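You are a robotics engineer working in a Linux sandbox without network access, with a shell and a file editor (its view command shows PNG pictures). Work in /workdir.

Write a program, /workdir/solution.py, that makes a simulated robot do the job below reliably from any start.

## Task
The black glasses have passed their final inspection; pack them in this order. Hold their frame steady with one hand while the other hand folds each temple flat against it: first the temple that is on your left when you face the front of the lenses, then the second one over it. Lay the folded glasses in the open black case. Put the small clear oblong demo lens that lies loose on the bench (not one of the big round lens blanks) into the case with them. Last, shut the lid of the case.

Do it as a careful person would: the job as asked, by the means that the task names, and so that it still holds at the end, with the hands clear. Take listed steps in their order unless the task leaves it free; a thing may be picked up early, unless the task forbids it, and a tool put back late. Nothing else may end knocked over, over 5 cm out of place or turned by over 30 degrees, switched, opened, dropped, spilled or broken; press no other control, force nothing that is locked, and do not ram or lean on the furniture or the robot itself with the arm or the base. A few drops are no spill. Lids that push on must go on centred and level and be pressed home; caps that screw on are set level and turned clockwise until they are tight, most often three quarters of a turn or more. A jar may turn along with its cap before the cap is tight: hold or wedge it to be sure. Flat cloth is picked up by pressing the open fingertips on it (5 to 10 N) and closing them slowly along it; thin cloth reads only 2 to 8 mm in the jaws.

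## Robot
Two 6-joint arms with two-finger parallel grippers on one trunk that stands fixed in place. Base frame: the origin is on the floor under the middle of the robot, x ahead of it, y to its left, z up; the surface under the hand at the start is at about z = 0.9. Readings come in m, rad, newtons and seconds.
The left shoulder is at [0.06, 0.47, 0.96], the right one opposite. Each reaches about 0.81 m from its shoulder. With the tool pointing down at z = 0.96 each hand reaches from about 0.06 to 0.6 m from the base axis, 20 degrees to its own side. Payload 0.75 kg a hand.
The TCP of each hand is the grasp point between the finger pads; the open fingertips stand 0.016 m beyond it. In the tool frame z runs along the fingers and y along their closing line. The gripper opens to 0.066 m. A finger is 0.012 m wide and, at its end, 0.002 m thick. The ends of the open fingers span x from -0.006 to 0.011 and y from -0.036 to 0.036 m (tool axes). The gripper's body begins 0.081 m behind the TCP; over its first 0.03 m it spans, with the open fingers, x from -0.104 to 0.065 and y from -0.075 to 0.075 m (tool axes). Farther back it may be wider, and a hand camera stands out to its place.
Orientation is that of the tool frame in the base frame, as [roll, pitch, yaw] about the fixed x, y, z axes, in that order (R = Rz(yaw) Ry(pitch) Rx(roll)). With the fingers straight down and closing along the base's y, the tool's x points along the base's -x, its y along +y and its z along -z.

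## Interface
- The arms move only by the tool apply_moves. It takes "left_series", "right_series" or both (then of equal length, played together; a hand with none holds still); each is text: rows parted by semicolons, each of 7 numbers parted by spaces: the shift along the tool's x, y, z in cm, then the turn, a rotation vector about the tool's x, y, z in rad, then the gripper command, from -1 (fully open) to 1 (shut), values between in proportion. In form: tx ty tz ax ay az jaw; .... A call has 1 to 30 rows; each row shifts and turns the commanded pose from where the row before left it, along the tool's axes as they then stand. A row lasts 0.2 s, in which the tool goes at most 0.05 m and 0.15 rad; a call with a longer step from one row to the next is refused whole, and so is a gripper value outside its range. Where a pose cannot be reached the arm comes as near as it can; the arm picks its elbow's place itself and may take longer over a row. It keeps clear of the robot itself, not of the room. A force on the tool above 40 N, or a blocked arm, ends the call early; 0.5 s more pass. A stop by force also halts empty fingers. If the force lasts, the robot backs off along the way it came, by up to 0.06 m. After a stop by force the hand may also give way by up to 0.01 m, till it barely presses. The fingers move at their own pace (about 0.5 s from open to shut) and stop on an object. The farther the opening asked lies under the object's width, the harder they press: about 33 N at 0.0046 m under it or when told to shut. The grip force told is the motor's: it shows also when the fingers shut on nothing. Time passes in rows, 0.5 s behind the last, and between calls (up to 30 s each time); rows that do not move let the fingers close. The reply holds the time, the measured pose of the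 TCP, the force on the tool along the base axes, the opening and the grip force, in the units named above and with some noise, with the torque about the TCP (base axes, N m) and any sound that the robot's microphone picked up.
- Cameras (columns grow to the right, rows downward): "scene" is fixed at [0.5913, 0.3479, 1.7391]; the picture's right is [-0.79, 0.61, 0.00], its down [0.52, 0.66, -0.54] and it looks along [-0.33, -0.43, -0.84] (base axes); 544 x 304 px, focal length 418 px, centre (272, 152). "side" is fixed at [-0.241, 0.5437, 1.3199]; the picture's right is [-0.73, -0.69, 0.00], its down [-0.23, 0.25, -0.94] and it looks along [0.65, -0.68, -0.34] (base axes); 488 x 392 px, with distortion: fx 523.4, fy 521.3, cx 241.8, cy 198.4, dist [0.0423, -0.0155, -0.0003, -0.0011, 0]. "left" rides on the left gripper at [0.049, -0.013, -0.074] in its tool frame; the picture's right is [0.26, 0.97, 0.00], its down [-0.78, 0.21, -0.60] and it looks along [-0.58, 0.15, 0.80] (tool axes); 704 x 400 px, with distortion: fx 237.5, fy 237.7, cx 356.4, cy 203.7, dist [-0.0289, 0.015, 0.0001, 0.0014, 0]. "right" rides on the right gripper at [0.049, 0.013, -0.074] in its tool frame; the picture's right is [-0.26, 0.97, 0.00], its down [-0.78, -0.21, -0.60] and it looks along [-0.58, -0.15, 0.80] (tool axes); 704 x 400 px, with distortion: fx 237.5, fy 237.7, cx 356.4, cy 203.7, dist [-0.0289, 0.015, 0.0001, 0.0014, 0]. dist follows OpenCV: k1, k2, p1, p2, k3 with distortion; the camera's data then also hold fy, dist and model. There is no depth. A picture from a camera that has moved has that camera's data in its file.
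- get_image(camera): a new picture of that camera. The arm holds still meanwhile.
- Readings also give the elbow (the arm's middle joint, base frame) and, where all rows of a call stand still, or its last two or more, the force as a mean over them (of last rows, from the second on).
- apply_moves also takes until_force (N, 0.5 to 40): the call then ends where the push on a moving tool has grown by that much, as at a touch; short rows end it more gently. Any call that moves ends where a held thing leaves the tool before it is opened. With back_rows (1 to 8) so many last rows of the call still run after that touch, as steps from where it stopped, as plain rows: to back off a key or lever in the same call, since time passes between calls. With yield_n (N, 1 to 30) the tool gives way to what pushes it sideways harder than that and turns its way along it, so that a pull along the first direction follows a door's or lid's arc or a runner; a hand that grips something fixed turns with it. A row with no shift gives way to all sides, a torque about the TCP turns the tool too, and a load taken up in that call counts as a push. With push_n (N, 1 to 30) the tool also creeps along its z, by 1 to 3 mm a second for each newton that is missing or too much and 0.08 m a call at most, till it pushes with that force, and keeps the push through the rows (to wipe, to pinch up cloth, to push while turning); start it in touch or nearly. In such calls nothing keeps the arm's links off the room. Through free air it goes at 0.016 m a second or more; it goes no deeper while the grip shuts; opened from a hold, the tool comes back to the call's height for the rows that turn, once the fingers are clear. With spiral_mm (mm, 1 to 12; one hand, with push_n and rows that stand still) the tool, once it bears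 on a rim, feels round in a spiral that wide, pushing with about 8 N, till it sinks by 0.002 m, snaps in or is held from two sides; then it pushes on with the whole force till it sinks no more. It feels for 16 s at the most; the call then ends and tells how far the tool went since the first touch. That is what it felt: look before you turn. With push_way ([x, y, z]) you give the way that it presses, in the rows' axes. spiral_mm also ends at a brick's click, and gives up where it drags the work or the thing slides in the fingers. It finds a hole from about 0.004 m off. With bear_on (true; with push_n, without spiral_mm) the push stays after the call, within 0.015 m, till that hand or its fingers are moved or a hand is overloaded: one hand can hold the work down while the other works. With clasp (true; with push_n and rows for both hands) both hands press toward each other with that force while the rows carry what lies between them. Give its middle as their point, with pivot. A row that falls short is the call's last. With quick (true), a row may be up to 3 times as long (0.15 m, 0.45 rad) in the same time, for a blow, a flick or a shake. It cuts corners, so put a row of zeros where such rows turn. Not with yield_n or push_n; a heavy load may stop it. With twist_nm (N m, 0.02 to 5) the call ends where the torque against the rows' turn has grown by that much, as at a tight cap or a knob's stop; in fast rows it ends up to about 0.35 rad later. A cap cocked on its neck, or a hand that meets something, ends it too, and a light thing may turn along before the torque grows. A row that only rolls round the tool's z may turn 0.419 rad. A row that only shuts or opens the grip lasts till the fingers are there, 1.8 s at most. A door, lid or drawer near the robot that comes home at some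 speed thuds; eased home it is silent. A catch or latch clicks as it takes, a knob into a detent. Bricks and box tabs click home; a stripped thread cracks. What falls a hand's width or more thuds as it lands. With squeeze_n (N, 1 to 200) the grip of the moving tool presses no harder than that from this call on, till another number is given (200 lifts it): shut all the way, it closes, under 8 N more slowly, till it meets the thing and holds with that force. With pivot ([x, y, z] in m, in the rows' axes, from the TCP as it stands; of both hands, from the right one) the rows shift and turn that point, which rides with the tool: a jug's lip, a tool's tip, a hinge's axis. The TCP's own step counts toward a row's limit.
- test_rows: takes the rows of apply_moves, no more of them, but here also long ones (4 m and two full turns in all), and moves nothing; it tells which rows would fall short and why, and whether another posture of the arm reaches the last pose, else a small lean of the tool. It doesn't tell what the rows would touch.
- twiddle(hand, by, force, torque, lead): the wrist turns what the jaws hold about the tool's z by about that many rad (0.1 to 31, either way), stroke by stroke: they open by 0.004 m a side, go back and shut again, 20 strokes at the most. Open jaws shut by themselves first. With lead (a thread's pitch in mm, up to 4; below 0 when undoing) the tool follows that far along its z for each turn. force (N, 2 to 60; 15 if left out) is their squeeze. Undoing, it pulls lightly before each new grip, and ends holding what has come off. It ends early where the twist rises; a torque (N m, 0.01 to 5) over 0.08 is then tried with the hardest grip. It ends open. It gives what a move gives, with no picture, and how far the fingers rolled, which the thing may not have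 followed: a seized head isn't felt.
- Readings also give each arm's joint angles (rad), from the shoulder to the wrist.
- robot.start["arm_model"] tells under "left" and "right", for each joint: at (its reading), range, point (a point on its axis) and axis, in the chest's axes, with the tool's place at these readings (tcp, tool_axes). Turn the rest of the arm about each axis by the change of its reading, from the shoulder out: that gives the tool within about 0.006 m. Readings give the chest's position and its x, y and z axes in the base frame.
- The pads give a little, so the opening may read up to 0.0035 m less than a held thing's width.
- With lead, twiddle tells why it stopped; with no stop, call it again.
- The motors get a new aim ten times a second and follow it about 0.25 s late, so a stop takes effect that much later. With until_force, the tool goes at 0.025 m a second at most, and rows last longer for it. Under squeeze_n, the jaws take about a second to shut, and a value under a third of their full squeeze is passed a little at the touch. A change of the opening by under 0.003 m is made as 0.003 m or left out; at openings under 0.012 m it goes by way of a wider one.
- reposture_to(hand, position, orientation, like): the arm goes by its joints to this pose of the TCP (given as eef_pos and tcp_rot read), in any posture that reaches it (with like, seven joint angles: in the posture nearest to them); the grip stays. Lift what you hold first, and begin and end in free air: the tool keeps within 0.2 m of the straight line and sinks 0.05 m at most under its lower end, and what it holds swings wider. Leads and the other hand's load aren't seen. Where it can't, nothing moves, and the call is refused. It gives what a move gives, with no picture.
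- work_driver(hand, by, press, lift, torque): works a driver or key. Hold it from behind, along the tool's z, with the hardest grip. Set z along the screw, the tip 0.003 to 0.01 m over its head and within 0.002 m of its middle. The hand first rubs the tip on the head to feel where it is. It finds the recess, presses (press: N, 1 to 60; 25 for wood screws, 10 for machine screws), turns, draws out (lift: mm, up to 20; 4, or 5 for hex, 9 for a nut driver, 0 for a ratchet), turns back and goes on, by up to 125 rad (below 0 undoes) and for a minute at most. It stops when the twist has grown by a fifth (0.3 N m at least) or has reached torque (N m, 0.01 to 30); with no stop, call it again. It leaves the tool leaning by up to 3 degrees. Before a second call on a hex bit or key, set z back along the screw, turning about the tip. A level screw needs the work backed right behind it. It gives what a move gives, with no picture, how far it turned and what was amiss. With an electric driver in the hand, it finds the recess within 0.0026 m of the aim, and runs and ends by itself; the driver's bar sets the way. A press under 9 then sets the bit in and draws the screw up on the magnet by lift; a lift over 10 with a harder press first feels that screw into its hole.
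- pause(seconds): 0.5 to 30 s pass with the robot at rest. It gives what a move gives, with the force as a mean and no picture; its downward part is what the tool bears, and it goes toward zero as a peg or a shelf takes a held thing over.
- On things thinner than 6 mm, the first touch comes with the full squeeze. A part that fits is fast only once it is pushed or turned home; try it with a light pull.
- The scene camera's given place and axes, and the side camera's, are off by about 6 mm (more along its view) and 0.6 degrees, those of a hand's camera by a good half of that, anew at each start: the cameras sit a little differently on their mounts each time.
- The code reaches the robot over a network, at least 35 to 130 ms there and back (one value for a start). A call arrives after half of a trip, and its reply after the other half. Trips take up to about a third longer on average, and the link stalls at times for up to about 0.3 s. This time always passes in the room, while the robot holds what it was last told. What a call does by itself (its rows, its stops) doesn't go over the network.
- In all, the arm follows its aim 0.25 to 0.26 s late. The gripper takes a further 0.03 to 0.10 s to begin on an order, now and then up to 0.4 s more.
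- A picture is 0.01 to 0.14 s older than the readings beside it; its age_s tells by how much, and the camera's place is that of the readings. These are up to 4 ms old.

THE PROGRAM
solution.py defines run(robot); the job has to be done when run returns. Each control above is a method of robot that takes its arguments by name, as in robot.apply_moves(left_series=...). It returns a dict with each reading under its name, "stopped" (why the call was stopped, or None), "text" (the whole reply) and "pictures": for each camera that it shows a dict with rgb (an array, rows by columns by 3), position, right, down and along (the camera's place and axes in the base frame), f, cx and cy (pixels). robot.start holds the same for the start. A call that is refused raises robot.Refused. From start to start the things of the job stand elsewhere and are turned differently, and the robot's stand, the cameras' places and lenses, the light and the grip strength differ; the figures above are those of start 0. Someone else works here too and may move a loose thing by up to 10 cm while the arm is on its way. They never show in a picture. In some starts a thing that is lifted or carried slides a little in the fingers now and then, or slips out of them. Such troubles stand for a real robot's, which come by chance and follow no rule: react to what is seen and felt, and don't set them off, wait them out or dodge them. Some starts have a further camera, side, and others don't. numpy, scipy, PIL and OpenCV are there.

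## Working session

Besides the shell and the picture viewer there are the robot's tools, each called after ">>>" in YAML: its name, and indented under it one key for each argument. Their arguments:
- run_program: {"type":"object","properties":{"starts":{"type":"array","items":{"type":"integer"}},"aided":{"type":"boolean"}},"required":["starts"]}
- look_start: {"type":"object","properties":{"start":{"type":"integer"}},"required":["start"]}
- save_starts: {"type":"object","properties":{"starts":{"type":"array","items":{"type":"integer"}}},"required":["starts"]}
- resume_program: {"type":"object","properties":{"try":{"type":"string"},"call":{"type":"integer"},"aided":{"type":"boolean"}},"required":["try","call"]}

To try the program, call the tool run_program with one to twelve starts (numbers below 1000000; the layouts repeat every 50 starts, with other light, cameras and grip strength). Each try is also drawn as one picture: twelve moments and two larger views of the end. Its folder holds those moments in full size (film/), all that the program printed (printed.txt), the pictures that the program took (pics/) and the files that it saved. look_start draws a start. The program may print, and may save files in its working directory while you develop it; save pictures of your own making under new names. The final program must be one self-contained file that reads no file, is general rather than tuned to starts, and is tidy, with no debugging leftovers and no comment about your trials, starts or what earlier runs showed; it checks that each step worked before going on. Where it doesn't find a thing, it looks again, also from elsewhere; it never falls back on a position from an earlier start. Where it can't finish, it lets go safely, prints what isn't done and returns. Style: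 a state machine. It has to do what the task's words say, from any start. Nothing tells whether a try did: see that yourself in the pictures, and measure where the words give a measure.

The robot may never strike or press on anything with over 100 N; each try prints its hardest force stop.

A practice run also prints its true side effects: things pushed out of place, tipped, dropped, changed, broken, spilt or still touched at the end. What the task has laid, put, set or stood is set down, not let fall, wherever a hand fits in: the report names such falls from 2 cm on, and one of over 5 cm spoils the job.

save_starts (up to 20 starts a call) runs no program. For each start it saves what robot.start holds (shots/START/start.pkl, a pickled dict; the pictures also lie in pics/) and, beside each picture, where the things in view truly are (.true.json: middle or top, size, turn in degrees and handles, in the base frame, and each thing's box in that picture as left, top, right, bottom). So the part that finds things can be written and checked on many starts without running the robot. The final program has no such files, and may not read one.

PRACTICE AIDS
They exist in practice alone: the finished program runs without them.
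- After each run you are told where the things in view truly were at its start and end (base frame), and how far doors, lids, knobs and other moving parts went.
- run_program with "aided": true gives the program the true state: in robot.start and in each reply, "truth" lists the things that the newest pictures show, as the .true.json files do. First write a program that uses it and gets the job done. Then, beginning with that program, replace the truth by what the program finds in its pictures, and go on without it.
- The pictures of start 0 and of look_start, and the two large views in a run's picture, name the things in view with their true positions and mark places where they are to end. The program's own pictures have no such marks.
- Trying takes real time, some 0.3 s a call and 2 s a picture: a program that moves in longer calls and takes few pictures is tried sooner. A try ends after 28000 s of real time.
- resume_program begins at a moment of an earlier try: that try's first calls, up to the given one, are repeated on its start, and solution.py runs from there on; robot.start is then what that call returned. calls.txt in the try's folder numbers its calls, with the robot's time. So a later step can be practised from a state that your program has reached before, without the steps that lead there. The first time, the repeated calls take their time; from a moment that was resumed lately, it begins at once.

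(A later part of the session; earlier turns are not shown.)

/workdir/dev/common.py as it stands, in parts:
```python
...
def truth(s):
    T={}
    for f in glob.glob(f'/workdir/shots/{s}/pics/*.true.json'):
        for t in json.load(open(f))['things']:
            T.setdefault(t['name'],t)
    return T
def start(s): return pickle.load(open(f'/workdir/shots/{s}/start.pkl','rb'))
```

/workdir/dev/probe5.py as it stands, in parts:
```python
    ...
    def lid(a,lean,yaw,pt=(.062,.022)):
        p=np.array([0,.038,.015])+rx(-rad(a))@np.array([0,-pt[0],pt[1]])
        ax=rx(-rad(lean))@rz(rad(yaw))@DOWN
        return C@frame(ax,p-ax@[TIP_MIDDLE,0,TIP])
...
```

```bash
cd /workdir/dev; cat probe1.py probe2.py probe3.py probe4.py probe5.py; cat station2.py t_map.py t_search.py t_fold.py
```

```text
import numpy as np, pickle, time
from scipy.spatial.transform import Rotation as Ro
np.set_printoptions(precision=4,suppress=True,linewidth=200)
def pose(r,h):
    return np.array(r[h+'_eef_pos']),Ro.from_euler('xyz',r[h+'_tcp_rot']).as_matrix()
def rows_to(p0,R0,p1,R1,jaw,step=0.04,ang=0.12,still=0):
    rv=Ro.from_matrix(R0.T@R1).as_rotvec()
    n=int(max(1,np.ceil(np.linalg.norm(p1-p0)/step),np.ceil(np.linalg.norm(rv)/ang)))
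    out=[];R=R0
    for i in range(n):
        d=R.T@(p1-p0)/n*100
        out.append('%.4f %.4f %.4f %.5f %.5f %.5f %.3f'%(*d,*(rv/n),jaw))
        R=R@Ro.from_rotvec(rv/n).as_matrix()
    out+=['0 0 0 0 0 0 %.3f'%jaw]*still
    return ';'.join(out)
DOWN=np.diag([-1.,1,-1])
def Rz(a): return Ro.from_euler('z',a,degrees=True).as_matrix()
def run(robot):
    r=robot.start; log=[]
    print(r.keys())
    h='right'
    p,R=pose(r,h)
    for tgt,yaw in [((0.26,-0.13,1.10),0),((0.26,-0.13,1.10),0),((0.26,-0.08,1.03),0),((0.26,-0.08,1.03),30),((0.26,-0.08,1.0),-30),((0.33,-0.27,1.0),0),((0.33,-0.27,0.95),0)]:
        p1=np.array(tgt);R1=Rz(yaw)@DOWN
        t=time.time()
        r=robot.apply_moves(right_series=rows_to(p,R,p1,R1,-1))
        p,R=p1,R1
        pm,Rm=pose(r,h)
        print(time.time()-t,r['time_s'],'err',pm-p1,np.degrees(Ro.from_matrix(Rm@R1.T).as_rotvec()),r['right_force'],list(r['pictures']),r['stopped'])
        t=time.time()
        r2=robot.get_image(camera='right')
        print('  img',time.time()-t,r2.keys(),r2.get('time_s'))
        log.append(r2)
    print(r['text'])
    print(r2['text'])
    print(robot.test_rows(right_series='0 30 0 0 0 0 -1; 0 30 0 0 0 0 -1'))
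    pickle.dump(log,open('log.pkl','wb'))
def run(robot):
    r=robot.start; log=[]; rng=np.random.default_rng(int(r['left_eef_pos'][0]*1e4))
    TT={t['name']:t for t in r['truth']}
    cmd={h:pose(r,h) for h in SH}; qc={h:ik(h,cmd[h]) for h in SH}
    HC={h:inv(pose(r,h))@campose(r['pictures'][h]) for h in SH}
    def go(h,M,jaw):
        q=ik(h,M); P=jline(h,qc[h],q); P[0]=cmd[h]
        R=rows(P,jaw)
        for i in range(0,len(R),30): r=robot.apply_moves(**{h+'_series':';'.join(R[i:i+30])})
        cmd[h]=M;qc[h]=q
        if r['stopped']: print('STOP',r['stopped'])
        return r
    park={'left':T(DOWN,[.25,.42,1.15]),'right':T(DOWN,[.25,-.42,1.15])}
    g=np.array(TT['glasses']['centre']);a=rad(TT['glasses']['yaw']);g2=g+0.04*np.array([-np.sin(a),np.cos(a),0])
    c=np.array(TT['glasses case']['centre'])*.5+.5*np.array(TT['black case lid']['centre']);d=np.array(TT['demo lens']['centre'])
    xmax=TT['lens spray']['centre'][0]-0.13 if 'lens spray' in TT else .44
    for h,o,tg in [('right','left',[g2]*14+[g]*8+[d]*6),('left','right',[g2]*8+[g]*4+[c]*18)]:
        go(o,park[o],-1)
        for t in tg:
            for k in range(3000):
                R=rot(np.r_[rng.normal(0,.4,2),0])@Rz(rng.uniform(-2,2))@DOWN
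                dist=rng.uniform(.13,.28); ray=np.array([rng.uniform(-.15,.15),-.45,1]);ray/=np.linalg.norm(ray)
                Rc=R@HC[h][:3,:3]; p=t-Rc@ray*dist-R@HC[h][:3,3]; M=T(R,p); q=ik(h,M)
                if not inlim(q,.2) or q[4]<.4 or q[2]<.5 or abs(q[3])>1.3 or R[2,2]>-.55: continue
                P=jline(h,qc[h],q)
                ok=True
                for X in P[1:]:
                    B=np.array([[0,0,.016,1],[-.104,0,-.1,1],[.065,0,-.08,1],[0,.075,-.08,1],[0,-.075,-.08,1],[0,0,-.25,1]])@X.T
                    if B[:,2].min()<(.985 if X[1,3]>.05 else .955) or B[:,0].max()>xmax+.07 or (B[:,0].max()>xmax and B[:,1].min()<-.24): ok=False
                if ok: break
            else: print('none');continue
            jaw=rng.choice([-1,-1,0,1])
            r=go(h,M,jaw); im=robot.get_image(camera=h)
            log.append(dict(h=h,cmd=M,qc=qc[h].copy(),r={k:v for k,v in r.items() if k!='text'},pic=im['pictures'][h],jaw=jaw))
    pickle.dump(log,open('log.pkl','wb'))
def run(robot):
    r=robot.start; log=[]
    cmd={h:pose(r,h) for h in SH}; qc={h:ik(h,cmd[h]) for h in SH}
    def go(h,M,jaw):
        q=ik(h,M,qc[h]); P=jline(h,qc[h],q); P[0]=cmd[h]
        R=rows(P,jaw)+['0 0 0 0 0 0 %f'%jaw]*2
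        for i in range(0,len(R),30): r=robot.apply_moves(**{h+'_series':';'.join(R[i:i+30])})
        cmd[h]=M;qc[h]=q
        if r['stopped']: print('STOP',r['stopped'])
        e=pose(r,h)[:3,3]-M[:3,3]
        if np.linalg.norm(e)>.012: print('short',e,r['text'][-300:])
        return r
    HC={h:inv(pose(r,h))@campose(r['pictures'][h]) for h in SH}
    go('right',T(DOWN,[.3,-.3,1.1]),1)
    # right camera looks level at the left gripper
    Rr=Rx(rad(45))@Rz(rad(90))@DOWN
    go('right',T(Rr,[.33,-.08,1.0]),-1)
    for yaw,jaw in [(0,-1),(-45,-1),(-90,-1),(-90,1),(-135,1),(-180,1),(45,1),(0,1),(60,-1)]:
        r=go('left',T(Rz(rad(yaw))@DOWN,[.33,.10,1.02]),jaw); im=robot.get_image(camera='right')
        log.append(dict(r={k:v for k,v in r.items() if k!='text'},pic=im['pictures']['right'],jaw=jaw))
    pickle.dump(log,open('log.pkl','wb'))
    # how near may the hands come
    for ly,lt in [(0,30),(0,15),(0,0),(-90,30),(-180,30)]:
      go('right',T(Rr,[.33,-.12,1.0]),1)
      L=T(Rx(-rad(lt))@Rz(rad(ly))@DOWN,[.33,.02,1.03]); go('left',L,1)
      for rt,ry in [(45,90),(45,0),(45,-90),(35,90),(35,0),(55,90),(55,0)]:
        A=T(Rx(rad(rt))@Rz(rad(ry))@DOWN,[.33,-.10,1.005])
        P=[cmd['right'],A]+[T(A[:3,:3],A[:3,3]+[0,.01*i,0]) for i in range(1,13)]
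        t=robot.test_rows(right_series=';'.join(rows(P,1)))
        print(ly,lt,rt,ry,t['text'][:260])
SURVEY = [(0.26, 0.09, 1.10, 40, -20, -20, WIDEST), (0.27, 0.07, 1.08, 70, 0, -40, 0.0),
          (0.25, 0.30, 1.07, 40, -10, -40, WIDEST), (0.36, 0.25, 1.14, 50, -20, -40, WIDEST),
          (0.25, 0.30, 1.07, 0, -20, -10, 0.0), (0.32, 0.20, 1.05, -30, 10, 10, WIDEST),
          (0.37, 0.12, 1.10, -50, -10, -10, WIDEST), (0.28, 0.25, 1.09, -110, -10, 30, 0.0)]
MIRROR=np.diag([1.,-1,1,1])
def main(robot):
    b=Body(robot);views=[]
    for x,y,z,yaw,pitch,roll,w in SURVEY:
        P=frame(rx(rad(roll))@ry(rad(pitch))@rz(rad(yaw))@DOWN,[x,y,z]);paths={}
        for arm,p in ((b.left,P),(b.right,MIRROR@P@MIRROR)):
            arm.opening=w;paths[arm]=arm.swing(arm.joints,arm.solve(p),.04,.13)
        b.follow(paths,rest=2)
        print([((a.pose-a.forward(paths[a][-1]))[:3,3]*1e3).round(1) for a in b.arms])
        views+=[b.look(a) for a in b.arms]
    print(calibrate(b.arms,views))
    for a in b.arms: print(np.degrees(a.zero),(a.mount-a.told_mount)[:3,3]*1e3)
    if abs(robot.start['left_eef_pos'][0]-.2785)>1e-3: return
    a=b.left
    for p in ([.35,.1,1.05],[.35,.1,1.02],[.352,.101,1.02],[.352,.101,1.023],[.36,.0,1.02],[.36,0,1.0]):
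        n=robot.n;P=frame(DOWN,p);b.glide(a,[P]);e=(a.pose-P)[:3,3]*1e3;b.settle(a,a.solve(P),.0007);print('glide',e,'settled',(a.pose-P)[:3,3]*1e3,robot.n-n)
    def rows(arm,P):
        aim=arm.aim;out=';'.join(arm.row(arm.solve(p)) for p in P);arm.aim=aim;return out
    t=robot.test_rows(left_series=rows(a,[frame(DOWN,[.36,0,1.0])])+';0 -0.3 0 0 0 0 1'*25);print(t['text'][:300])
    for ly,lt in [(0,30),(0,0),(-90,30),(-150,30)]:
      for arm,P in ((b.right,frame(rx(rad(45))@DOWN,[.33,-.16,1.0])),(b.left,frame(rx(-rad(lt))@rz(rad(ly))@DOWN,[.33,.02,1.03]))):
        arm.opening=0;b.follow({arm:arm.swing(arm.joints,arm.solve(P))})
      for rt,yw in [(45,90),(45,0),(45,-90),(35,0),(55,-90)]:
        A=frame(rx(rad(rt))@rz(rad(yw))@DOWN,[.33,-.10,1.005]);P=[shifted(A,[0,.005*i,0]) for i in range(29)]
        t=robot.test_rows(right_series=rows(b.right,P))
        G=[gap(b.right.balls(b.right.solve(p),0),b.left.balls(b.left.read,0)) for p in P]
        print(ly,lt,rt,yw,t['text'][:200],(np.array(G[::2])*1e3).round().astype(int))
def run(robot): harness(main,robot)
def main(robot):
    b,k=load_state(robot,'010_start0',166);L,R=b.arms;Gc=k['Gc']
    def edge(T,k,tilt=0):
        ax=T[:3,:3]@rz(k*np.pi/2)@ry(tilt)@DOWN
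        return frame(ax,np.array([T[0,3],T[1,3],.9003])-ax@[TIP_MIDDLE,0,TIP])
    T=objT(robot.truth['demo lens']);k=max((1,3),key=lambda k:leeway(L.solve(edge(T,k))));P=edge(T,k)
    L.opening=WIDEST;go(b,L,shifted(P,[-.02,.03,.06]));b.look(L);b.glide(L,[shifted(P,[0,0,.02])],within=.002);b.look(L)
    b.glide(L,[shifted(P,[0,0,-.004])],step=.006,free=False);b.look(L);report(robot,'at lens');print(L.pose[:3,3]-P[:3,3])
    b.jaws(L,0,squeeze=12);b.jaws(L,0);b.look(L);report(robot,'lens gripped')
    b.glide(L,[shifted(P,[0,0,.02]),shifted(P,[-.03,.05,.1])],step=.015);b.look(L);report(robot,'lens lifted')
    T=Gc@frame(np.eye(3),[0,.02,0]);k=max((1,3),key=lambda k:leeway(L.solve(edge(T,k))));Q=shifted(edge(T,k),[0,0,.016])
    go(b,L,shifted(Q,[0,0,.085]));b.look(L);b.glide(L,[shifted(Q,[0,0,.035])],within=.002);b.look(L);save_state(b,robot,Gc=Gc)
    b.glide(L,[Q],step=.008,free=False);b.look(L);report(robot,'lens in')
    b.jaws(L,WIDEST);b.look(L);report(robot,'lens released');b.glide(L,[shifted(Q,[0,0,.1])]);b.look(L);report(robot,'up')
    save_state(b,robot,Gc=Gc)

    C=objT(robot.truth['glasses case'])
    def lid(a,lean,yaw,pt=(.062,.022)):
        p=np.array([0,.038,.015])+rx(-rad(a))@np.array([0,-pt[0],pt[1]])
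        ax=rx(-rad(lean))@rz(rad(yaw))@DOWN
        return C@frame(ax,p-ax@[TIP_MIDDLE,0,TIP])
    for yaw in(0,90,180,270): print(yaw,[round(leeway(L.solve(lid(a,30,yaw))),2) for a in(150,90,0)])
    yaw=90 if min(leeway(L.solve(lid(a,30,90))) for a in(150,90,0))>0 else 270
    L.opening=0;P=lid(152,30,yaw);go(b,L,shifted(P,C[:3,1]*.03+[0,0,.09]));b.look(L);b.glide(L,[shifted(P,C[:3,1]*.02),P],within=.002);b.look(L);report(robot,'behind lid')
    for a in range(140,-11,-15):
        b.glide(L,[lid(a+7,30,yaw),lid(a,30,yaw)],free=False);b.look(L);report(robot,'lid %d'%a)
    b.glide(L,[shifted(L.pose,[0,0,.08])]);b.look(L);report(robot,'end','scene')
def run(robot): harness(main,robot)
from station import *
Lg,b,V=load('007_start0');room=Room(V[:16],.9);L,R=b.arms
for n in (49,50,53):
    r=Lg['log'][n][3];R.take_readings(r);B=R.balls(R.joints,0);print(room.clearance(B).round(3)[-9:])
T=truth(0);C=objT(T['glasses case'])
room.rebuild([carry(C,[[x,y,0] for x in(-.07,0,.07) for y in(-.02,.02,.06,.09)])])
res=[]
for side,flip,tau,psi,x,y in itertools.product((-1,),(-1,1),(25,35,45),(135,150,165,180),(.32,),(0,.04)):
    G=frame(rz(rad(psi))@rx(rad(tau)),[x,y,.95]);H=G@pinch(side,flip);q=L.solve(H)
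    if leeway(q)<.1: continue
    hb=L.balls(q,.004);out=[]
    for s in(-1,1):
        best=(-1,)
        for alpha,gam,rho in itertools.product((70,85),(10,25,40),(90,)):
            g=1;lo=1;lw=1;near=None;cl=1
            for ang,bk in((-15,.06),(-15,0),(30,0),(60,0),(89,0),(89,.06)):
                P=G@pusher(s,rad(ang),rad(alpha),rad(gam),rad(rho));P=shifted(P,-bk*P[:3,2])
                near=R.solve(P,near);B=R.balls(near,0)
                g=min(g,gap(B[FINGERS:],hb),gap(B,hb[FINGERS:]));lo=min(lo,(B[:,2]-B[:,3]).min()-.9);lw=min(lw,leeway(near));cl=min(cl,room.clearance(B).min())
            sc=min(g,lo+.01,cl-.02) if lw>.05 else -1
            best=max(best,(round(sc,3),round(g,3),round(lo,3),round(cl,3),round(lw,2),alpha,gam,rho))
        out.append(best)
    res.append((min(o[0] for o in out),side,flip,tau,psi,x,y,round(leeway(q),2),out))
res.sort(reverse=True)
for r in res[:22]: print(str(r).replace('np.float64',''))
from lib import *
import time
ims=[]
for run in sys.argv[1:]:
    L,b,V=load(run);t=time.time();r=Room(V[:16],.9);print(time.time()-t,r.edge,list(r.shade.values()))
    for h in(r.height,r.shown):
        im=cv2.applyColorMap((h/.32*255).astype(np.uint8),cv2.COLORMAP_TURBO)[::-1,::-1,::-1]
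        im=cv2.resize(im,None,fx=5,fy=5,interpolation=0);im[::50]//=2;im[:,::50]//=2;ims.append(im)
sheet(ims,2)
from lib import *
import time
for run in sys.argv[1:]:
    Lg,b,V=load(run);T=truth(int(run.split('start')[1])%50);V=V[:16]
    xs,ys=np.arange(.22,.62,.003),np.arange(-.5,.45,.003)
    for sh,name in((Glasses(frame(origin=[0,0,.918]),[0,0]),'glasses'),(Lens(frame(origin=[0,0,.9025])),'demo lens'),(Case(frame(origin=[0,0,.915]),[rad(138)]),'glasses case')):
        t0=time.time();F=search([sh],V,xs,ys);print(name,'%.1fs'%(time.time()-t0))
        for f in F: print('   ',show(f,objT(T[name])),round(f.peak,3))
from station import *
H=pinch(-1,-1);ims=[]
rng=np.random.default_rng(0)
for run in('008_start0','009_start0'):
  Lg,b,V=runviews(run,'007_start0')
  for v in V[:30 if run[2]=='8' else 8]:
    T=[l[4] for l in Lg['log'] if l[0]<=v.n+1][-1];a=[T['left temple']['now'],T['right temple']['now']]
    hold=v.tool if v.arm.side=='left' else v.other[0].forward(v.other[1]+v.other[0].zero)
    w=v.from_frame(hold);res=[]
    for d in(-5,0,4):
        g=Glasses(inverse(H),rad(np.array(a)+d)).fit([w],[.004,.003,.004,.03,.05,.03,.1,.1],reach=20);res.append(deg(g.angles)-a)
    print(v.n,v.arm.side[0],a,np.round(res,1).tolist(),show(g,inverse(H)).split('ang')[0],'%.2f %d'%(g.support,g.probes));ims.append(overlay(g,w))
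gallery([ims[i] for i in(0,1,2,7,8,9,10,11,12,16,17,18,19,20,21,24)])
```

```bash
cd /workdir; ls runs/011_start0 runs/007_start0; cat common.py dev/common.py dev/sheet.py 2>/dev/null; ls shots | tr '\n' ' '; cat shots/0/pics/*scene*.true.json | head -c 6000
```

```text
runs/007_start0:
calls.txt
film
film.png
log.pkl
pics
printed.txt
solution.py
state_24.pkl
state_42.pkl
state_49.pkl

runs/011_start0:
calls.txt
film
film.png
log.pkl
pics
printed.txt
solution.py
state_185.pkl
state_194.pkl
import json, pickle, glob, numpy as np
def truth(s):
    T={}
    for f in glob.glob(f'/workdir/shots/{s}/pics/*.true.json'):
        for t in json.load(open(f))['things']:
            T.setdefault(t['name'],t)
    return T
def start(s): return pickle.load(open(f'/workdir/shots/{s}/start.pkl','rb'))
import cv2,numpy as np
def sheet(ims,cols,name='/workdir/dev/m.png',scale=1.0,labels=None,rgb=True):
    out=[]
    for k,i in enumerate(ims):
        i=np.ascontiguousarray(i[:,:,::-1] if rgb else i)
        if scale!=1: i=cv2.resize(i,None,fx=scale,fy=scale,interpolation=cv2.INTER_AREA if scale<1 else cv2.INTER_CUBIC)
        if labels is not None: cv2.putText(i,str(labels[k]),(3,14),0,.5,(0,255,255),1)
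        out.append(i)
    H=max(i.shape[0] for i in out);W=max(i.shape[1] for i in out)
    out=[np.pad(i,((0,H-i.shape[0]),(0,W-i.shape[1]),(0,0))) for i in out]
    while len(out)%cols: out.append(np.zeros_like(out[0]))
    cv2.imwrite(name,np.vstack([np.hstack(out[i:i+cols]) for i in range(0,len(out),cols)]))
0 1 10 11 12 13 14 15 16 17 18 19 2 20 21 22 23 24 25 26 27 28 29 3 30 31 32 33 34 35 36 37 38 39 4 5 6 7 8 9 {"time_s": 0.0, "things": [{"name": "glasses", "centre": [0.298, -0.034, 0.918], "size": [0.142, 0.016, 0.037], "yaw": -123.0, "tilt": 0, "foot_top_z": [0.9, 0.937], "box": [265, 151, 275, 207]}, {"name": "left temple", "centre": [0.396, -0.014, 0.907], "handles": [[0.404, -0.018, 0.904]], "moves": "turns", "axis": [0.0, 0.0, -1.0], "pivot": [0.339, 0.019, 0.905], "now": 0.0, "shut_open": [0.0, 89.0], "box": [205, 202, 270, 211]}, {"name": "right temple", "centre": [0.32, -0.131, 0.907], "handles": [[0.327, -0.137, 0.904]], "moves": "turns", "axis": [0.0, 0.0, 1.0], "pivot": [0.267, -0.094, 0.905], "now": 0.0, "shut_open": [0.0, 89.0], "box": [206, 153, 265, 158]}, {"name": "black glasses case", "top": [0.423, 0.155, 0.903], "size": [0.152, 0.058], "yaw": 46.0}, {"name": "demo lens", "centre": [0.364, -0.273, 0.902], "size": [0.052, 0.032, 0.005], "yaw": -154.0, "tilt": 0, "foot_top_z": [0.9, 0.905], "box": [184, 120, 202, 137]}, {"name": "glasses case", "centre": [0.422, 0.156, 0.915], "size": [0.172, 0.073, 0.03], "yaw": 46.0, "tilt": 0, "foot_top_z": [0.9, 0.93], "box": [256, 231, 301, 304]}, {"name": "black case lid", "centre": [0.368, 0.209, 0.946], "handles": [[0.355, 0.222, 0.974]], "moves": "turns", "axis": [-0.7, -0.71, 0.0], "pivot": [0.395, 0.183, 0.93], "now": 138.0, "shut_open": [0.0, 138.0], "box": [297, 230, 333, 304]}, {"name": "spray button",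 "centre": [0.57, 0.064, 0.982], "moves": "slides", "axis": [0.0, 0.0, -1.0], "now": -0.0, "shut_open": [0.0, 0.005]}, {"name": "lens spray", "centre": [0.57, 0.064, 0.938], "size": [0.035, 0.035, 0.075], "yaw": -90.0, "tilt": 0, "foot_top_z": [0.9, 0.975], "box": [186, 267, 200, 289]}, {"name": "lens envelope", "centre": [0.547, -0.12, 0.9], "size": [0.091, 0.092, 0.0], "yaw": -92.0, "tilt": 0, "foot_top_z": [0.9, 0.9], "box": [130, 187, 186, 239]}, {"name": "lens envelope", "centre": [0.548, -0.028, 0.9], "size": [0.091, 0.092, 0.0], "yaw": -92.0, "tilt": 0, "foot_top_z": [0.9, 0.9], "box": [149, 216, 208, 265]}, {"name": "lid", "centre": [0.656, 0.0, 1.037], "size": [0.038, 0.038, 0.012], "yaw": -82.0, "tilt": 0, "foot_top_z": [1.031, 1.043]}, {"name": "precision screwdriver", "centre": [0.609, 0.022, 0.904], "size": [0.01, 0.01, 0.104], "yaw": -29.0, "tilt": 89, "foot_top_z": [0.897, 0.912]}, {"name": "rinse bottle", "centre": [0.656, 0.0, 0.97], "size": [0.08, 0.08, 0.14], "yaw": -82.0, "tilt": 0, "foot_top_z": [0.9, 1.04]}]}
```

View /workdir/start0/pics/000_scene.png

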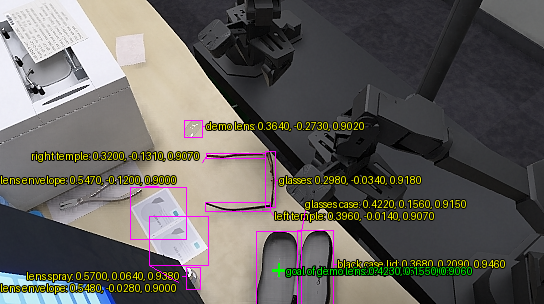

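```bash
cd /workdir/runs; for r in 007 008 009 010; do echo "=== $r"; sed -n '/^def main/,$p' ${r}_start0/solution.py; done; cat 010_start0/printed.txt | cut -c1-260; cat 011_start0/printed.txt | cut -c1-260
```

```text
=== 007
def main(robot):
    b=Body(robot);L,R=b.arms;survey(b);save_state(b,robot)
    G=objT(robot.truth['glasses']);S=frame(rz(rad(180))@rx(rad(35)),[.34,0,.95])
    best=max((min(leeway(L.solve(G@pinch(s,f))),leeway(L.solve(S@pinch(s,f)))),s,f) for s in(-1,1) for f in(-1,1));print(best)
    H=pinch(*best[1:]);P=G@H
    L.opening=.04
    go(b,L,shifted(P,[0,0,.09]));b.look(L);b.glide(L,[shifted(P,[0,0,.04])],within=.002);b.look(L)
    b.glide(L,[P],step=.01,within=.002);b.look(L);report(robot,'at pinch')
    b.jaws(L,0);b.look(L);report(robot,'pinched');save_state(b,robot,H=H)
    b.glide(L,[shifted(P,[0,0,.04])],step=.01);b.look(L);report(robot,'lifted')
    b.glide(L,[S@H],within=.002);b.look(L);report(robot,'station');S=L.pose@inverse(H);save_state(b,robot,H=H)
    for s in(-1,1):
        f=lambda ang:S@pusher(s,rad(ang),rad(85),rad(25),rad(90))
        back=lambda p,d:shifted(p,-d*p[:3,2])
        R.opening=0
        go(b,R,back(f(-15),.09));b.look(R)
        print(rows_test(robot,R,[f(a) for a in range(-15,95,5)])[:400])
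        b.glide(R,[f(-15)],within=.002);b.look(R);report(robot,'pre %d'%s)
        for a0,a1 in((-15,30),(30,60),(60,75),(75,85),(85,92)):
            b.glide(R,[f(a) for a in np.linspace(a0,a1,int((a1-a0)/6)+2)[1:]],free=False);b.look(R);report(robot,'swept %d %d'%(s,a1))
        b.look(L)
        b.glide(R,[back(f(89),.06)]);b.look(R);report(robot,'after %d'%s,'scene')
        b.glide(R,[back(f(89),.16)]);b.look(R)
    save_state(b,robot,H=H)
def run(robot): harness(main,robot)
=== 008
def main(robot):
    b,k=load_state(robot,'007_start0',42);L,R=b.arms;H=k['H']
    S=frame(rz(rad(155))@rx(rad(40)),[.32,0.03,.95])
    b.glide(L,[shifted(L.pose,[0,0,.04])],step=.01)
    b.glide(L,[S@H],within=.002);b.look(L);report(robot,'station');S=L.pose@inverse(H);save_state(b,robot,H=H)
    for s in(-1,1):
        f=lambda ang:S@pusher(s,rad(ang),rad(82),rad(20 if s<0 else 25),rad(90))
        back=lambda p,d:shifted(p,-d*p[:3,2])
        R.opening=0
        go(b,R,back(f(-15),.07));b.look(R)
        print(rows_test(robot,R,[f(a) for a in range(-15,95,5)])[:400])
        b.glide(R,[f(-15)],within=.002);b.look(R);report(robot,'pre %d'%s)
        for a0,a1 in((-15,30),(30,60),(60,75),(75,85),(85,92)):
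            b.glide(R,[f(a) for a in np.linspace(a0,a1,int((a1-a0)/6)+2)[1:]],free=False);b.look(R);report(robot,'swept %d %d'%(s,a1))
        b.look(L)
        b.glide(R,[back(f(89),.06)]);b.look(R);report(robot,'after %d'%s,'scene')
        b.glide(R,[back(f(89),.16)]);b.look(R)
    save_state(b,robot,H=H)
def run(robot): harness(main,robot)
=== 009
def main(robot):
    b,k=load_state(robot,'008_start0',104);L,R=b.arms;H=k['H'];S=L.pose@inverse(H)
    f=lambda ang:S@pusher(1,rad(ang),rad(82),rad(25),rad(90));back=lambda p,d:shifted(p,-d*p[:3,2])
    b.glide(R,[back(f(80),.03),f(80)]);report(robot,'80')
    for a in(92,100,108):
        b.glide(R,[f(a)],free=False);b.look(L);report(robot,str(a))
    b.glide(R,[shifted(R.pose,.05*S[:3,1])]);b.look(L);report(robot,'after')
    go(b,R,frame(DOWN,[.3,-.25,1.08]))
    C=objT(robot.truth['glasses case'])
    opts=[C@frame(rz(a),[0,-.011*np.cos(a),.903+.018+.003-.915])@H for a in(0,np.pi)]
    P=max(opts,key=lambda p:leeway(L.solve(p)));print([leeway(L.solve(p)) for p in opts])
    b.glide(L,[shifted(L.pose,[0,0,.09])]);go(b,L,shifted(P,[0,0,.09]));b.look(L)
    b.glide(L,[shifted(P,[0,0,.045])],within=.002);b.look(L);report(robot,'over case')
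    b.glide(L,[shifted(P,[0,0,.01])],step=.01,within=.002);b.look(L);report(robot,'in case')
    b.glide(L,[P],step=.005,free=False);b.look(L);report(robot,'down');print(L.pose[:3,3]-P[:3,3])
    b.jaws(L,.018);b.look(L);report(robot,'released')
    b.glide(L,[shifted(P,[0,0,.06])],step=.015);b.jaws(L,WIDEST);b.look(L);report(robot,'up')
    Gc=P@inverse(H);save_state(b,robot,Gc=Gc)
    b.glide(L,[shifted(P,[0,0.05,.14])]);b.look(L)
    def edge(T,k,tilt=0):
        ax=T[:3,:3]@rz(k*np.pi/2)@ry(tilt)@DOWN
        return frame(ax,np.array([T[0,3],T[1,3],.9003])-ax@[TIP_MIDDLE,0,TIP])
    T=objT(robot.truth['demo lens']);k=max((0,2),key=lambda k:edge(T,k)[0,0]);P=edge(T,k)
    R.opening=.05;go(b,R,shifted(P,[0,0,.08]));b.look(R);b.glide(R,[shifted(P,[0,0,.02])],within=.002);b.look(R)
    b.glide(R,[shifted(P,[0,0,-.004])],step=.006,free=False);b.look(R);report(robot,'at lens');print(R.pose[:3,3]-P[:3,3])
    b.jaws(R,0,squeeze=12);b.jaws(R,0);b.look(R);report(robot,'lens gripped')
    b.glide(R,[shifted(P,[0,0,.025])],step=.01);b.look(R);report(robot,'lens lifted')
    Q=frame(P[:3,:3],[.33,-.01,P[2,3]]);b.glide(R,[shifted(Q,[0,0,.025])]);b.glide(R,[shifted(Q,[0,0,-.003])],step=.006,free=False);report(robot,'lens down')
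    b.jaws(R,.05);report(robot,'lens released');b.glide(R,[shifted(Q,[0,0,.08])]);b.look(R);go(b,R,frame(DOWN,[.3,-.25,1.08]));report(robot,'relay')
    save_state(b,robot,Gc=Gc)
    T=objT(robot.truth['demo lens']);k=max((1,3),key=lambda k:leeway(L.solve(edge(T,k))));P=edge(T,k)
    L.opening=WIDEST;go(b,L,shifted(P,[0,0,.08]));b.look(L);b.glide(L,[shifted(P,[0,0,.02])],within=.002);b.look(L)
    b.glide(L,[shifted(P,[0,0,-.004])],step=.006,free=False);b.look(L);report(robot,'at lens');print(L.pose[:3,3]-P[:3,3])
    b.jaws(L,0,squeeze=12);b.jaws(L,0);b.look(L);report(robot,'lens gripped')
    b.glide(L,[shifted(P,[0,0,.1])],step=.015);b.look(L);report(robot,'lens lifted')
    T=Gc@frame(np.eye(3),[0,.02,0]);k=max((1,3),key=lambda k:leeway(L.solve(edge(T,k))));Q=shifted(edge(T,k),[0,0,.016])
    go(b,L,shifted(Q,[0,0,.085]));b.look(L);b.glide(L,[shifted(Q,[0,0,.035])],within=.002);b.look(L);save_state(b,robot,Gc=Gc)
    b.glide(L,[Q],step=.008,free=False);b.look(L);report(robot,'lens in')
    b.jaws(L,WIDEST);b.look(L);report(robot,'lens released');b.glide(L,[shifted(Q,[0,0,.1])]);b.look(L);report(robot,'up')
    save_state(b,robot,Gc=Gc)
def run(robot): harness(main,robot)
=== 010
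def main(robot):
    b,k=load_state(robot,'009_start0',141);L,R=b.arms;Gc=k['Gc']
    b.glide(L,[shifted(L.pose,[-.03,0.05,.08])]);b.look(L)
    def edge(T,k,tilt=0):
        ax=T[:3,:3]@rz(k*np.pi/2)@ry(tilt)@DOWN
        return frame(ax,np.array([T[0,3],T[1,3],.9003])-ax@[TIP_MIDDLE,0,TIP])
    T=objT(robot.truth['demo lens']);k=2;P=edge(T,k)
    R.opening=.05;go(b,R,shifted(P,[0,0,.08]));b.look(R);b.glide(R,[shifted(P,[0,0,.02])],within=.002);b.look(R)
    b.glide(R,[shifted(P,[0,0,-.004])],step=.006,free=False);b.look(R);report(robot,'at lens');print(R.pose[:3,3]-P[:3,3])
    b.jaws(R,0,squeeze=12);b.jaws(R,0);b.look(R);report(robot,'lens gripped')
    b.glide(R,[shifted(P,[0,0,.025])],step=.01);b.look(R);report(robot,'lens lifted')
    Q=frame(P[:3,:3],[.33,-.01,P[2,3]]);b.glide(R,[shifted(Q,[0,0,.025])]);b.glide(R,[shifted(Q,[0,0,-.003])],step=.006,free=False);report(robot,'lens down')
    b.jaws(R,.05);report(robot,'lens released');b.glide(R,[shifted(Q,[0,0,.08])]);b.look(R);go(b,R,frame(DOWN,[.3,-.25,1.08]));report(robot,'relay')
    save_state(b,robot,Gc=Gc)
    T=objT(robot.truth['demo lens']);k=max((1,3),key=lambda k:leeway(L.solve(edge(T,k))));P=edge(T,k)
    L.opening=WIDEST;go(b,L,shifted(P,[0,0,.08]));b.look(L);b.glide(L,[shifted(P,[0,0,.02])],within=.002);b.look(L)
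    b.glide(L,[shifted(P,[0,0,-.004])],step=.006,free=False);b.look(L);report(robot,'at lens');print(L.pose[:3,3]-P[:3,3])
    b.jaws(L,0,squeeze=12);b.jaws(L,0);b.look(L);report(robot,'lens gripped')
    b.glide(L,[shifted(P,[0,0,.1])],step=.015);b.look(L);report(robot,'lens lifted')
    T=Gc@frame(np.eye(3),[0,.02,0]);k=max((1,3),key=lambda k:leeway(L.solve(edge(T,k))));Q=shifted(edge(T,k),[0,0,.016])
    go(b,L,shifted(Q,[0,0,.085]));b.look(L);b.glide(L,[shifted(Q,[0,0,.035])],within=.002);b.look(L);save_state(b,robot,Gc=Gc)
    b.glide(L,[Q],step=.008,free=False);b.look(L);report(robot,'lens in')
    b.jaws(L,WIDEST);b.look(L);report(robot,'lens released');b.glide(L,[shifted(Q,[0,0,.1])]);b.look(L);report(robot,'up')
    save_state(b,robot,Gc=Gc)
def run(robot): harness(main,robot)
at lens call 150 G [0.416, 0.164, 0.921] -137.0 0 temples 89.0 85.2 lid 138.0 case [0.422, 0.156, 0.915] 0 lens [0.364, -0.273, 0.902] 0 w 0.0659 0.0496 0.1
[-0.0002  0.0006  0.0004]
lens gripped call 154 G [0.416, 0.164, 0.921] -137.0 0 temples 89.0 85.2 lid 138.0 case [0.422, 0.156, 0.915] 0 lens [0.362, -0.269, 0.902] 0 w 0.0659 0.0313 0.0
lens lifted call 157 G [0.416, 0.164, 0.921] -137.0 0 temples 89.0 85.2 lid 138.0 case [0.422, 0.156, 0.915] 0 lens [0.363, -0.271, 0.929] 0 w 0.0659 0.0313 0.1
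lens down call 160 G [0.416, 0.164, 0.921] -137.0 0 temples 89.0 85.2 lid 138.0 case [0.422, 0.156, 0.915] 0 lens [0.329, -0.01, 0.903] 0 w 0.0659 0.0313 0.0
lens released call 162 G [0.416, 0.164, 0.921] -137.0 0 temples 89.0 85.2 lid 138.0 case [0.422, 0.156, 0.915] 0 lens [0.329, -0.01, 0.902] 0 w 0.0659 0.0491 0.1
relay call 166 G [0.416, 0.164, 0.921] -137.0 0 temples 89.0 85.2 lid 138.0 case [0.422, 0.156, 0.915] 0 lens [0.329, -0.01, 0.902] 0 w 0.0659 0.0502 0.2
at lens call 175 G [0.416, 0.164, 0.921] -137.0 0 temples 89.0 85.2 lid 138.0 case [0.422, 0.156, 0.915] 0 lens [0.329, -0.01, 0.902] 0 w 0.0659 0.0502 0.0
[0.     0.0038 0.0018]
lens gripped call 179 G [0.416, 0.164, 0.921] -137.0 0 temples 89.0 85.2 lid 138.0 case [0.422, 0.156, 0.915] 0 lens [0.331, -0.011, 0.902] 0 w 0.0512 0.0502 9.9
real 41 s, cpu 1 s
Traceback (most recent call last):
  File "solution.py", line 612, in run
    def run(robot): harness(main,robot)
                    ~~~~~~~^^^^^^^^^^^^
  File "solution.py", line 544, in harness
    try: main(SPY)
         ~~~~^^^^^
  File "solution.py", line 606, in main
    b.glide(L,[shifted(P,[0,0,.1])],step=.015);b.look(L);report(robot,'lens lifted')
    ~~~~~~~^^^^^^^^^^^^^^^^^^^^^^^^^^^^^^^^^^^
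  File "solution.py", line 326, in glide
    raise Setback(f"the {arm.side} arm cannot go that way")
<run_path>.Setback: the left arm cannot go that way
at lens call 173 G [0.416, 0.164, 0.921] -137.0 0 temples 89.0 85.2 lid 138.0 case [0.422, 0.156, 0.915] 0 lens [0.329, -0.01, 0.902] 0 w 0.0657 0.0502 0.2
[-0.0009  0.002   0.0018]
lens gripped call 177 G [0.416, 0.164, 0.921] -137.0 0 temples 89.0 85.2 lid 138.0 case [0.422, 0.156, 0.915] 0 lens [0.332, -0.01, 0.902] 0 w 0.0512 0.0502 10.4
lens lifted call 180 G [0.416, 0.164, 0.921] -137.0 0 temples 89.0 85.2 lid 138.0 case [0.422, 0.156, 0.915] 0 lens [0.297, 0.039, 1.001] 1 w 0.0512 0.0502 10.0
lens in call 188 G [0.416, 0.163, 0.921] -137.0 0 temples 89.0 85.2 lid 138.0 case [0.422, 0.156, 0.915] 0 lens [0.428, 0.146, 0.914] 5 w 0.0512 0.0502 9.9
lens released call 191 G [0.416, 0.163, 0.921] -137.0 0 temples 89.0 85.2 lid 138.0 case [0.422, 0.156, 0.915] 0 lens [0.43, 0.143, 0.911] 22 w 0.0659 0.0502 0.2
up call 194 G [0.416, 0.164, 0.921] -137.0 0 temples 89.0 85.2 lid 138.0 case [0.422, 0.156, 0.915] 0 lens [0.43, 0.143, 0.911] 22 w 0.0659 0.0502 0.0
0 [np.float64(0.25), np.float64(0.43), np.float64(0.36)]
90 [np.float64(-0.05), np.float64(-0.09), np.float64(-0.11)]
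180 [np.float64(0.25), np.float64(0.43), np.float64(0.36)]
270 [np.float64(0.25), np.float64(0.44), np.float64(0.37)]
behind lid call 199 G [0.42, 0.16, 0.921] -137.0 0 temples 89.0 85.2 lid 137.6 case [0.427, 0.152, 0.915] 0 lens [0.435, 0.139, 0.911] 21 w 0.0013 0.0502 0.0
lid 140 call 202 G [0.42, 0.16, 0.921] -137.0 0 temples 89.0 85.2 lid 134.9 case [0.427, 0.152, 0.915] 0 lens [0.435, 0.139, 0.911] 21 w 0.0 0.0502 25.6
lid 125 call 205 G [0.42, 0.16, 0.921] -137.0 0 temples 89.0 85.2 lid 123.5 case [0.427, 0.152, 0.915] 0 lens [0.435, 0.139, 0.911] 21 w 0.0 0.0502 25.3
lid 110 call 208 G [0.42, 0.16, 0.921] -137.0 0 temples 89.0 85.2 lid 111.4 case [0.428, 0.152, 0.915] 0 lens [0.436, 0.139, 0.911] 21 w 0.0 0.0502 26.0
lid 95 call 211 G [0.42, 0.16, 0.921] -137.0 0 temples 89.0 85.2 lid 106.3 case [0.435, 0.144, 0.915] 0 lens [0.444, 0.131, 0.911] 21 w 0.0 0.0502 25.6
lid 80 call 214 G [0.42, 0.16, 0.921] -137.0 0 temples 89.0 85.2 lid 94.6 case [0.438, 0.141, 0.915] 0 lens [0.446, 0.129, 0.911] 21 w 0.0 0.0502 25.9
lid 65 call 217 G [0.42, 0.16, 0.921] -137.0 0 temples 89.0 85.2 lid 79.4 case [0.438, 0.141, 0.915] 0 lens [0.446, 0.129, 0.911] 21 w 0.0 0.0502 26.1
lid 50 call 220 G [0.42, 0.16, 0.921] -137.0 0 temples 89.0 85.2 lid 62.7 case [0.438, 0.141, 0.915] 0 lens [0.446, 0.129, 0.911] 21 w 0.0 0.0502 25.6
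lid 35 call 223 G [0.42, 0.16, 0.921] -137.0 0 temples 89.0 85.2 lid 47.0 case [0.438, 0.141, 0.915] 0 lens [0.446, 0.129, 0.911] 21 w 0.0 0.0502 25.9
lid 20 call 226 G [0.42, 0.16, 0.921] -137.0 0 temples 89.0 85.2 lid 0.2 case [0.438, 0.141, 0.915] 0 lens [0.446, 0.129, 0.911] 21 w 0.0 0.0502 25.4
lid 5 call 229 G [0.42, 0.16, 0.921] -137.0 0 temples 89.0 85.2 lid 0.2 case [0.438, 0.141, 0.915] 0 lens [0.446, 0.129, 0.911] 21 w 0.0 0.0502 25.8
lid -10 call 232 G [0.42, 0.16, 0.921] -137.0 0 temples 89.0 85.2 lid -0.0 case [0.441, 0.138, 0.915] 0 lens [0.45, 0.126, 0.911] 21 w 0.0 0.0502 25.9
end call 235 G [0.42, 0.16, 0.921] -137.0 0 temples 89.0 85.2 lid -0.0 case [0.44, 0.139, 0.915] 0 lens [0.449, 0.126, 0.911] 21 w 0.0 0.0502 25.7
real 59 s, cpu 1 s
```

```bash
cd /workdir/dev; python3 -c "
from common import *
for s in range(40):
    T=truth(s);g=T.get('glasses');c=T.get('glasses case');l=T.get('demo lens');sp=T.get('lens spray');lid=T.get('black case lid')
    st=start(s)
    f=lambda t:'(%.3f %.3f %4d)'%(t['centre'][0],t['centre'][1],t['yaw']) if t else 'None'
    print(s,'G',f(g),'C',f(c),c['tilt'] if c else '',lid['now'] if lid else '','L',f(l),'sp',sp['centre'][:2] if sp else None,'z',g['foot_top_z'][0] if g else '',list(st['pictures']))
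"; cat station.py | head -30
```

```text
0 G (0.298 -0.034 -123) C (0.422 0.156   46) 0 138.0 L (0.364 -0.273 -154) sp [0.57, 0.064] z 0.9 ['scene', 'right', 'left', 'side']
1 G (0.390 -0.067 -120) C (0.468 0.256  142) 0 138.0 L (0.471 -0.276 -161) sp None z 0.9 ['scene', 'right', 'left', 'side']
2 G (0.389 -0.043   88) C (0.453 0.135   48) 0 138.0 L (0.346 -0.166  147) sp [0.57, 0.114] z 0.9 ['scene', 'right', 'left', 'side']
3 G (0.335 -0.118  -91) C (0.356 0.169   47) 0 138.0 L (0.354 -0.310 -144) sp [0.57, 0.014] z 0.9 ['scene', 'right', 'left', 'side']
4 G (0.364 -0.103  -48) C (0.392 0.138  -89) 0 138.0 L (0.427 -0.267  -18) sp [0.62, 0.064] z 0.9 ['scene', 'right', 'left', 'side']
5 G (0.310 -0.116  -70) C (0.409 0.179 -152) 0 138.0 L (0.355 -0.231   30) sp [0.57, 0.014] z 0.9 ['scene', 'right', 'left', 'side']
6 G (0.352 -0.039  -81) C (0.359 0.206  129) 0 138.0 L (0.427 -0.152   -2) sp [0.62, 0.164] z 0.9 ['scene', 'right', 'left', 'side']
7 G (0.320 -0.087  -46) C (0.442 0.151 -171) 0 138.0 L (0.366 -0.296 -163) sp [0.57, 0.014] z 0.9 ['scene', 'right', 'left', 'side']
8 G (0.331 -0.002 -102) C (0.389 0.246  169) 0 138.0 L (0.383 -0.188  -50) sp [0.57, 0.114] z 0.9 ['scene', 'right', 'left', 'side']
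9 G (0.321 -0.020  -77) C (0.430 0.262   68) 0 138.0 L (0.428 -0.222  -41) sp [0.62, 0.164] z 0.9 ['scene', 'right', 'left', 'side']
10 G (0.449 -0.147  101) C (0.406 0.066  127) 0 138.0 L (0.345 -0.274 -105) sp [0.57, 0.014] z 0.9 ['scene', 'right', 'left', 'side']
11 G (0.424 -0.037  -95) C (0.507 0.307   -8) 0 138.0 L (0.532 -0.277 -110) sp [0.67, 0.114] z 0.9 ['scene', 'right', 'left', 'side']
12 G (0.316 -0.021  -98) C (0.367 0.174  147) 0 138.0 L (0.392 -0.151 -174) sp [0.57, 0.064] z 0.9 ['scene', 'right', 'left', 'side']
13 G (0.291 -0.030 -105) C (0.441 0.221 -137) 0 138.0 L (0.380 -0.287   13) sp [0.57, 0.114] z 0.9 ['scene', 'right', 'left', 'side']
14 G (0.295 -0.096  -94) C (0.375 0.201   63) 0 138.0 L (0.398 -0.357   54) sp [0.57, 0.014] z 0.9 ['scene', 'right', 'left', 'side']
15 G (0.492 -0.064  107) C (0.509 0.210  -92) 0 138.0 L (0.414 -0.197  173) sp [0.62, 0.064] z 0.9 ['scene', 'right', 'left', 'side']
16 G (0.374 -0.041 -109) C (0.508 0.263  -62) 0 138.0 L (0.451 -0.222   30) sp [0.62, 0.064] z 0.9 ['scene', 'right', 'left', 'side']
17 G (0.438 -0.128  127) C (0.369 0.097   -1) 0 138.0 L (0.370 -0.327   53) sp [0.57, 0.014] z 0.9 ['scene', 'right', 'left', 'side']
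18 G (0.358 -0.014  -87) C (0.492 0.164   49) 0 138.0 L (0.483 -0.188 -157) sp [0.67, 0.114] z 0.9 ['scene', 'right', 'left', 'side']
19 G (0.296 -0.111  -79) C (0.451 0.190  -26) 0 138.0 L (0.373 -0.200  -30) sp [0.57, 0.014] z 0.9 ['scene', 'right', 'left', 'side']
20 G (0.371 -0.027  -46) C (0.512 0.158  169) 0 138.0 L (0.430 -0.227 -114) sp [0.62, 0.064] z 0.9 ['scene', 'right', 'left', 'side']
21 G (0.398 0.060 -104) C (0.450 0.266  -19) 0 138.0 L (0.476 -0.222 -162) sp [0.62, 0.164] z 0.9 ['scene', 'right', 'left', 'side']
22 G (0.305 -0.062 -101) C (0.411 0.159 -164) 0 138.0 L (0.364 -0.300  118) sp [0.57, 0.014] z 0.9 ['scene', 'right', 'left', 'side']
23 G (0.320 -0.090  -61) C (0.419 0.187 -138) 0 138.0 L (0.384 -0.231   85) sp [0.57, 0.114] z 0.9 ['scene', 'right', 'left', 'side']
24 G (0.373 -0.046  -64) C (0.375 0.156  -26) 0 138.0 L (0.439 -0.201   81) sp [0.62, 0.114] z 0.9 ['scene', 'right', 'left', 'side']
25 G (0.317 -0.029 -123) C (0.441 0.229  153) 0 138.0 L (0.363 -0.247   89) sp [0.57, 0.064] z 0.9 ['scene', 'right', 'left', 'side']
26 G (0.385 -0.068  -91) C (0.432 0.127 -144) 0 138.0 L (0.466 -0.188  -22) sp [0.62, 0.064] z 0.9 ['scene', 'right', 'left', 'side']
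27 G (0.412 -0.075  -97) C (0.466 0.169  -30) 0 138.0 L (0.489 -0.303  -17) sp None z 0.9 ['scene', 'right', 'left', 'side']
28 G (0.312 -0.017 -127) C (0.418 0.158    4) 0 138.0 L (0.359 -0.255   67) sp [0.57, 0.114] z 0.9 ['scene', 'right', 'left', 'side']
29 G (0.364 -0.064 -117) C (0.440 0.186   77) 0 138.0 L (0.437 -0.299 -138) sp [0.62, 0.064] z 0.9 ['scene', 'right', 'left', 'side']
30 G (0.345 -0.105  -82) C (0.383 0.199 -135) 0 138.0 L (0.391 -0.239  -14) sp [0.57, 0.014] z 0.9 ['scene', 'right', 'left', 'side']
31 G (0.259 -0.039  -91) C (0.314 0.201  103) 0 138.0 L (0.299 -0.251  -53) sp [0.57, 0.114] z 0.9 ['scene', 'right', 'left', 'side']
32 G (0.369 -0.051  -51) C (0.501 0.126  -47) 0 138.0 L (0.423 -0.192  -34) sp [0.62, 0.064] z 0.9 ['scene', 'right', 'left', 'side']
33 G (0.360 -0.115 -132) C (0.430 0.088  -86) 0 138.0 L (0.407 -0.368 -100) sp None z 0.9 ['scene', 'right', 'left', 'side']
34 G (0.375 -0.023  -72) C (0.431 0.196   95) 0 138.0 L (0.452 -0.152  -82) sp None z 0.9 ['scene', 'right', 'left', 'side']
35 G (0.404 -0.049  -84) C (0.379 0.266    9) 0 138.0 L (0.461 -0.163  170) sp [0.62, 0.114] z 0.9 ['scene', 'right', 'left', 'side']
36 G (0.366 -0.080  -93) C (0.549 0.223  -44) 42 138.0 L (0.403 -0.339  156) sp None z 0.9 ['scene', 'right', 'left', 'side']
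37 G (0.275 -0.036  -94) C (0.394 0.222 -174) 0 138.0 L (0.378 -0.211 -154) sp [0.57, 0.114] z 0.9 ['scene', 'right', 'left', 'side']
38 G (0.456 -0.127 -107) C (0.557 0.180 -163) 0 138.0 L (0.517 -0.291 -158) sp None z 0.9 ['scene', 'right', 'left', 'side']
39 G (0.377 -0.067 -140) C (0.457 0.246  -42) 0 138.0 L (0.424 -0.185   -1) sp [0.62, 0.064] z 0.9 ['scene', 'right', 'left', 'side']
from lib import *
b=Body(Fake(start(0)));L,R=b.left,b.right
def pinch(side,flip,lean=0):
    ax=rz(side*rad(7))@ry(lean)@rz(0 if flip>0 else np.pi)@DOWN
    return frame(ax,np.array([side*.035,-.0046,0.002])-ax@[TIP_MIDDLE,0,TIP])
def pusher(s,ang,alpha,gam,rho,r=.085):
    # s=-1 left temple, ang fold angle
    piv=np.array([s*.067,.0055,-.013]);p=piv+rz(s*ang)@np.array([s*.008,r,0])
    ax=rz(-s*gam)@rx(-alpha)@rz(rho)@DOWN
    return frame(ax,p-ax@[TIP_MIDDLE,0,TIP])
if __name__=='__main__':
  res=[]
  for side,flip,tau,psi in itertools.product((-1,1),(-1,1),(0,15,25,35,45),(150,165,180,195,210,225,240)):
    G=frame(rz(rad(psi))@rx(rad(tau)),[.34,.0,.95]);H=G@pinch(side,flip);q=L.solve(H)
    if leeway(q)<.1: continue
    hb=L.balls(q,.004);out=[]
    for s in(-1,1):
        best=(-1,)
        for alpha,gam,rho in itertools.product((45,55,65,75,85),(15,30,45),(-90,0,90,180)):
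            g=1;lo=1;lw=1;near=None
            for ang in(-8,30,60,89):
                near=R.solve(G@pusher(s,rad(ang),rad(alpha),rad(gam),rad(rho)),near);B=R.balls(near,0)
                g=min(g,gap(B[FINGERS:],hb),gap(B,hb[FINGERS:]));lo=min(lo,(B[:,2]-B[:,3]).min()-.9);lw=min(lw,leeway(near))
            sc=min(g,lo+.01) if lw>.05 else -1
            best=max(best,(round(sc,3),round(g,3),round(lo,3),round(lw,2),alpha,gam,rho))
        out.append(best)
    res.append((min(o[0] for o in out),side,flip,tau,psi,round(leeway(q),2),out))
  res.sort(reverse=True)
  for tau in (0,15,25,35,45):
    for r in [r for r in res if r[3]==tau][:5]: print(str(r).replace('np.float64',''))
```

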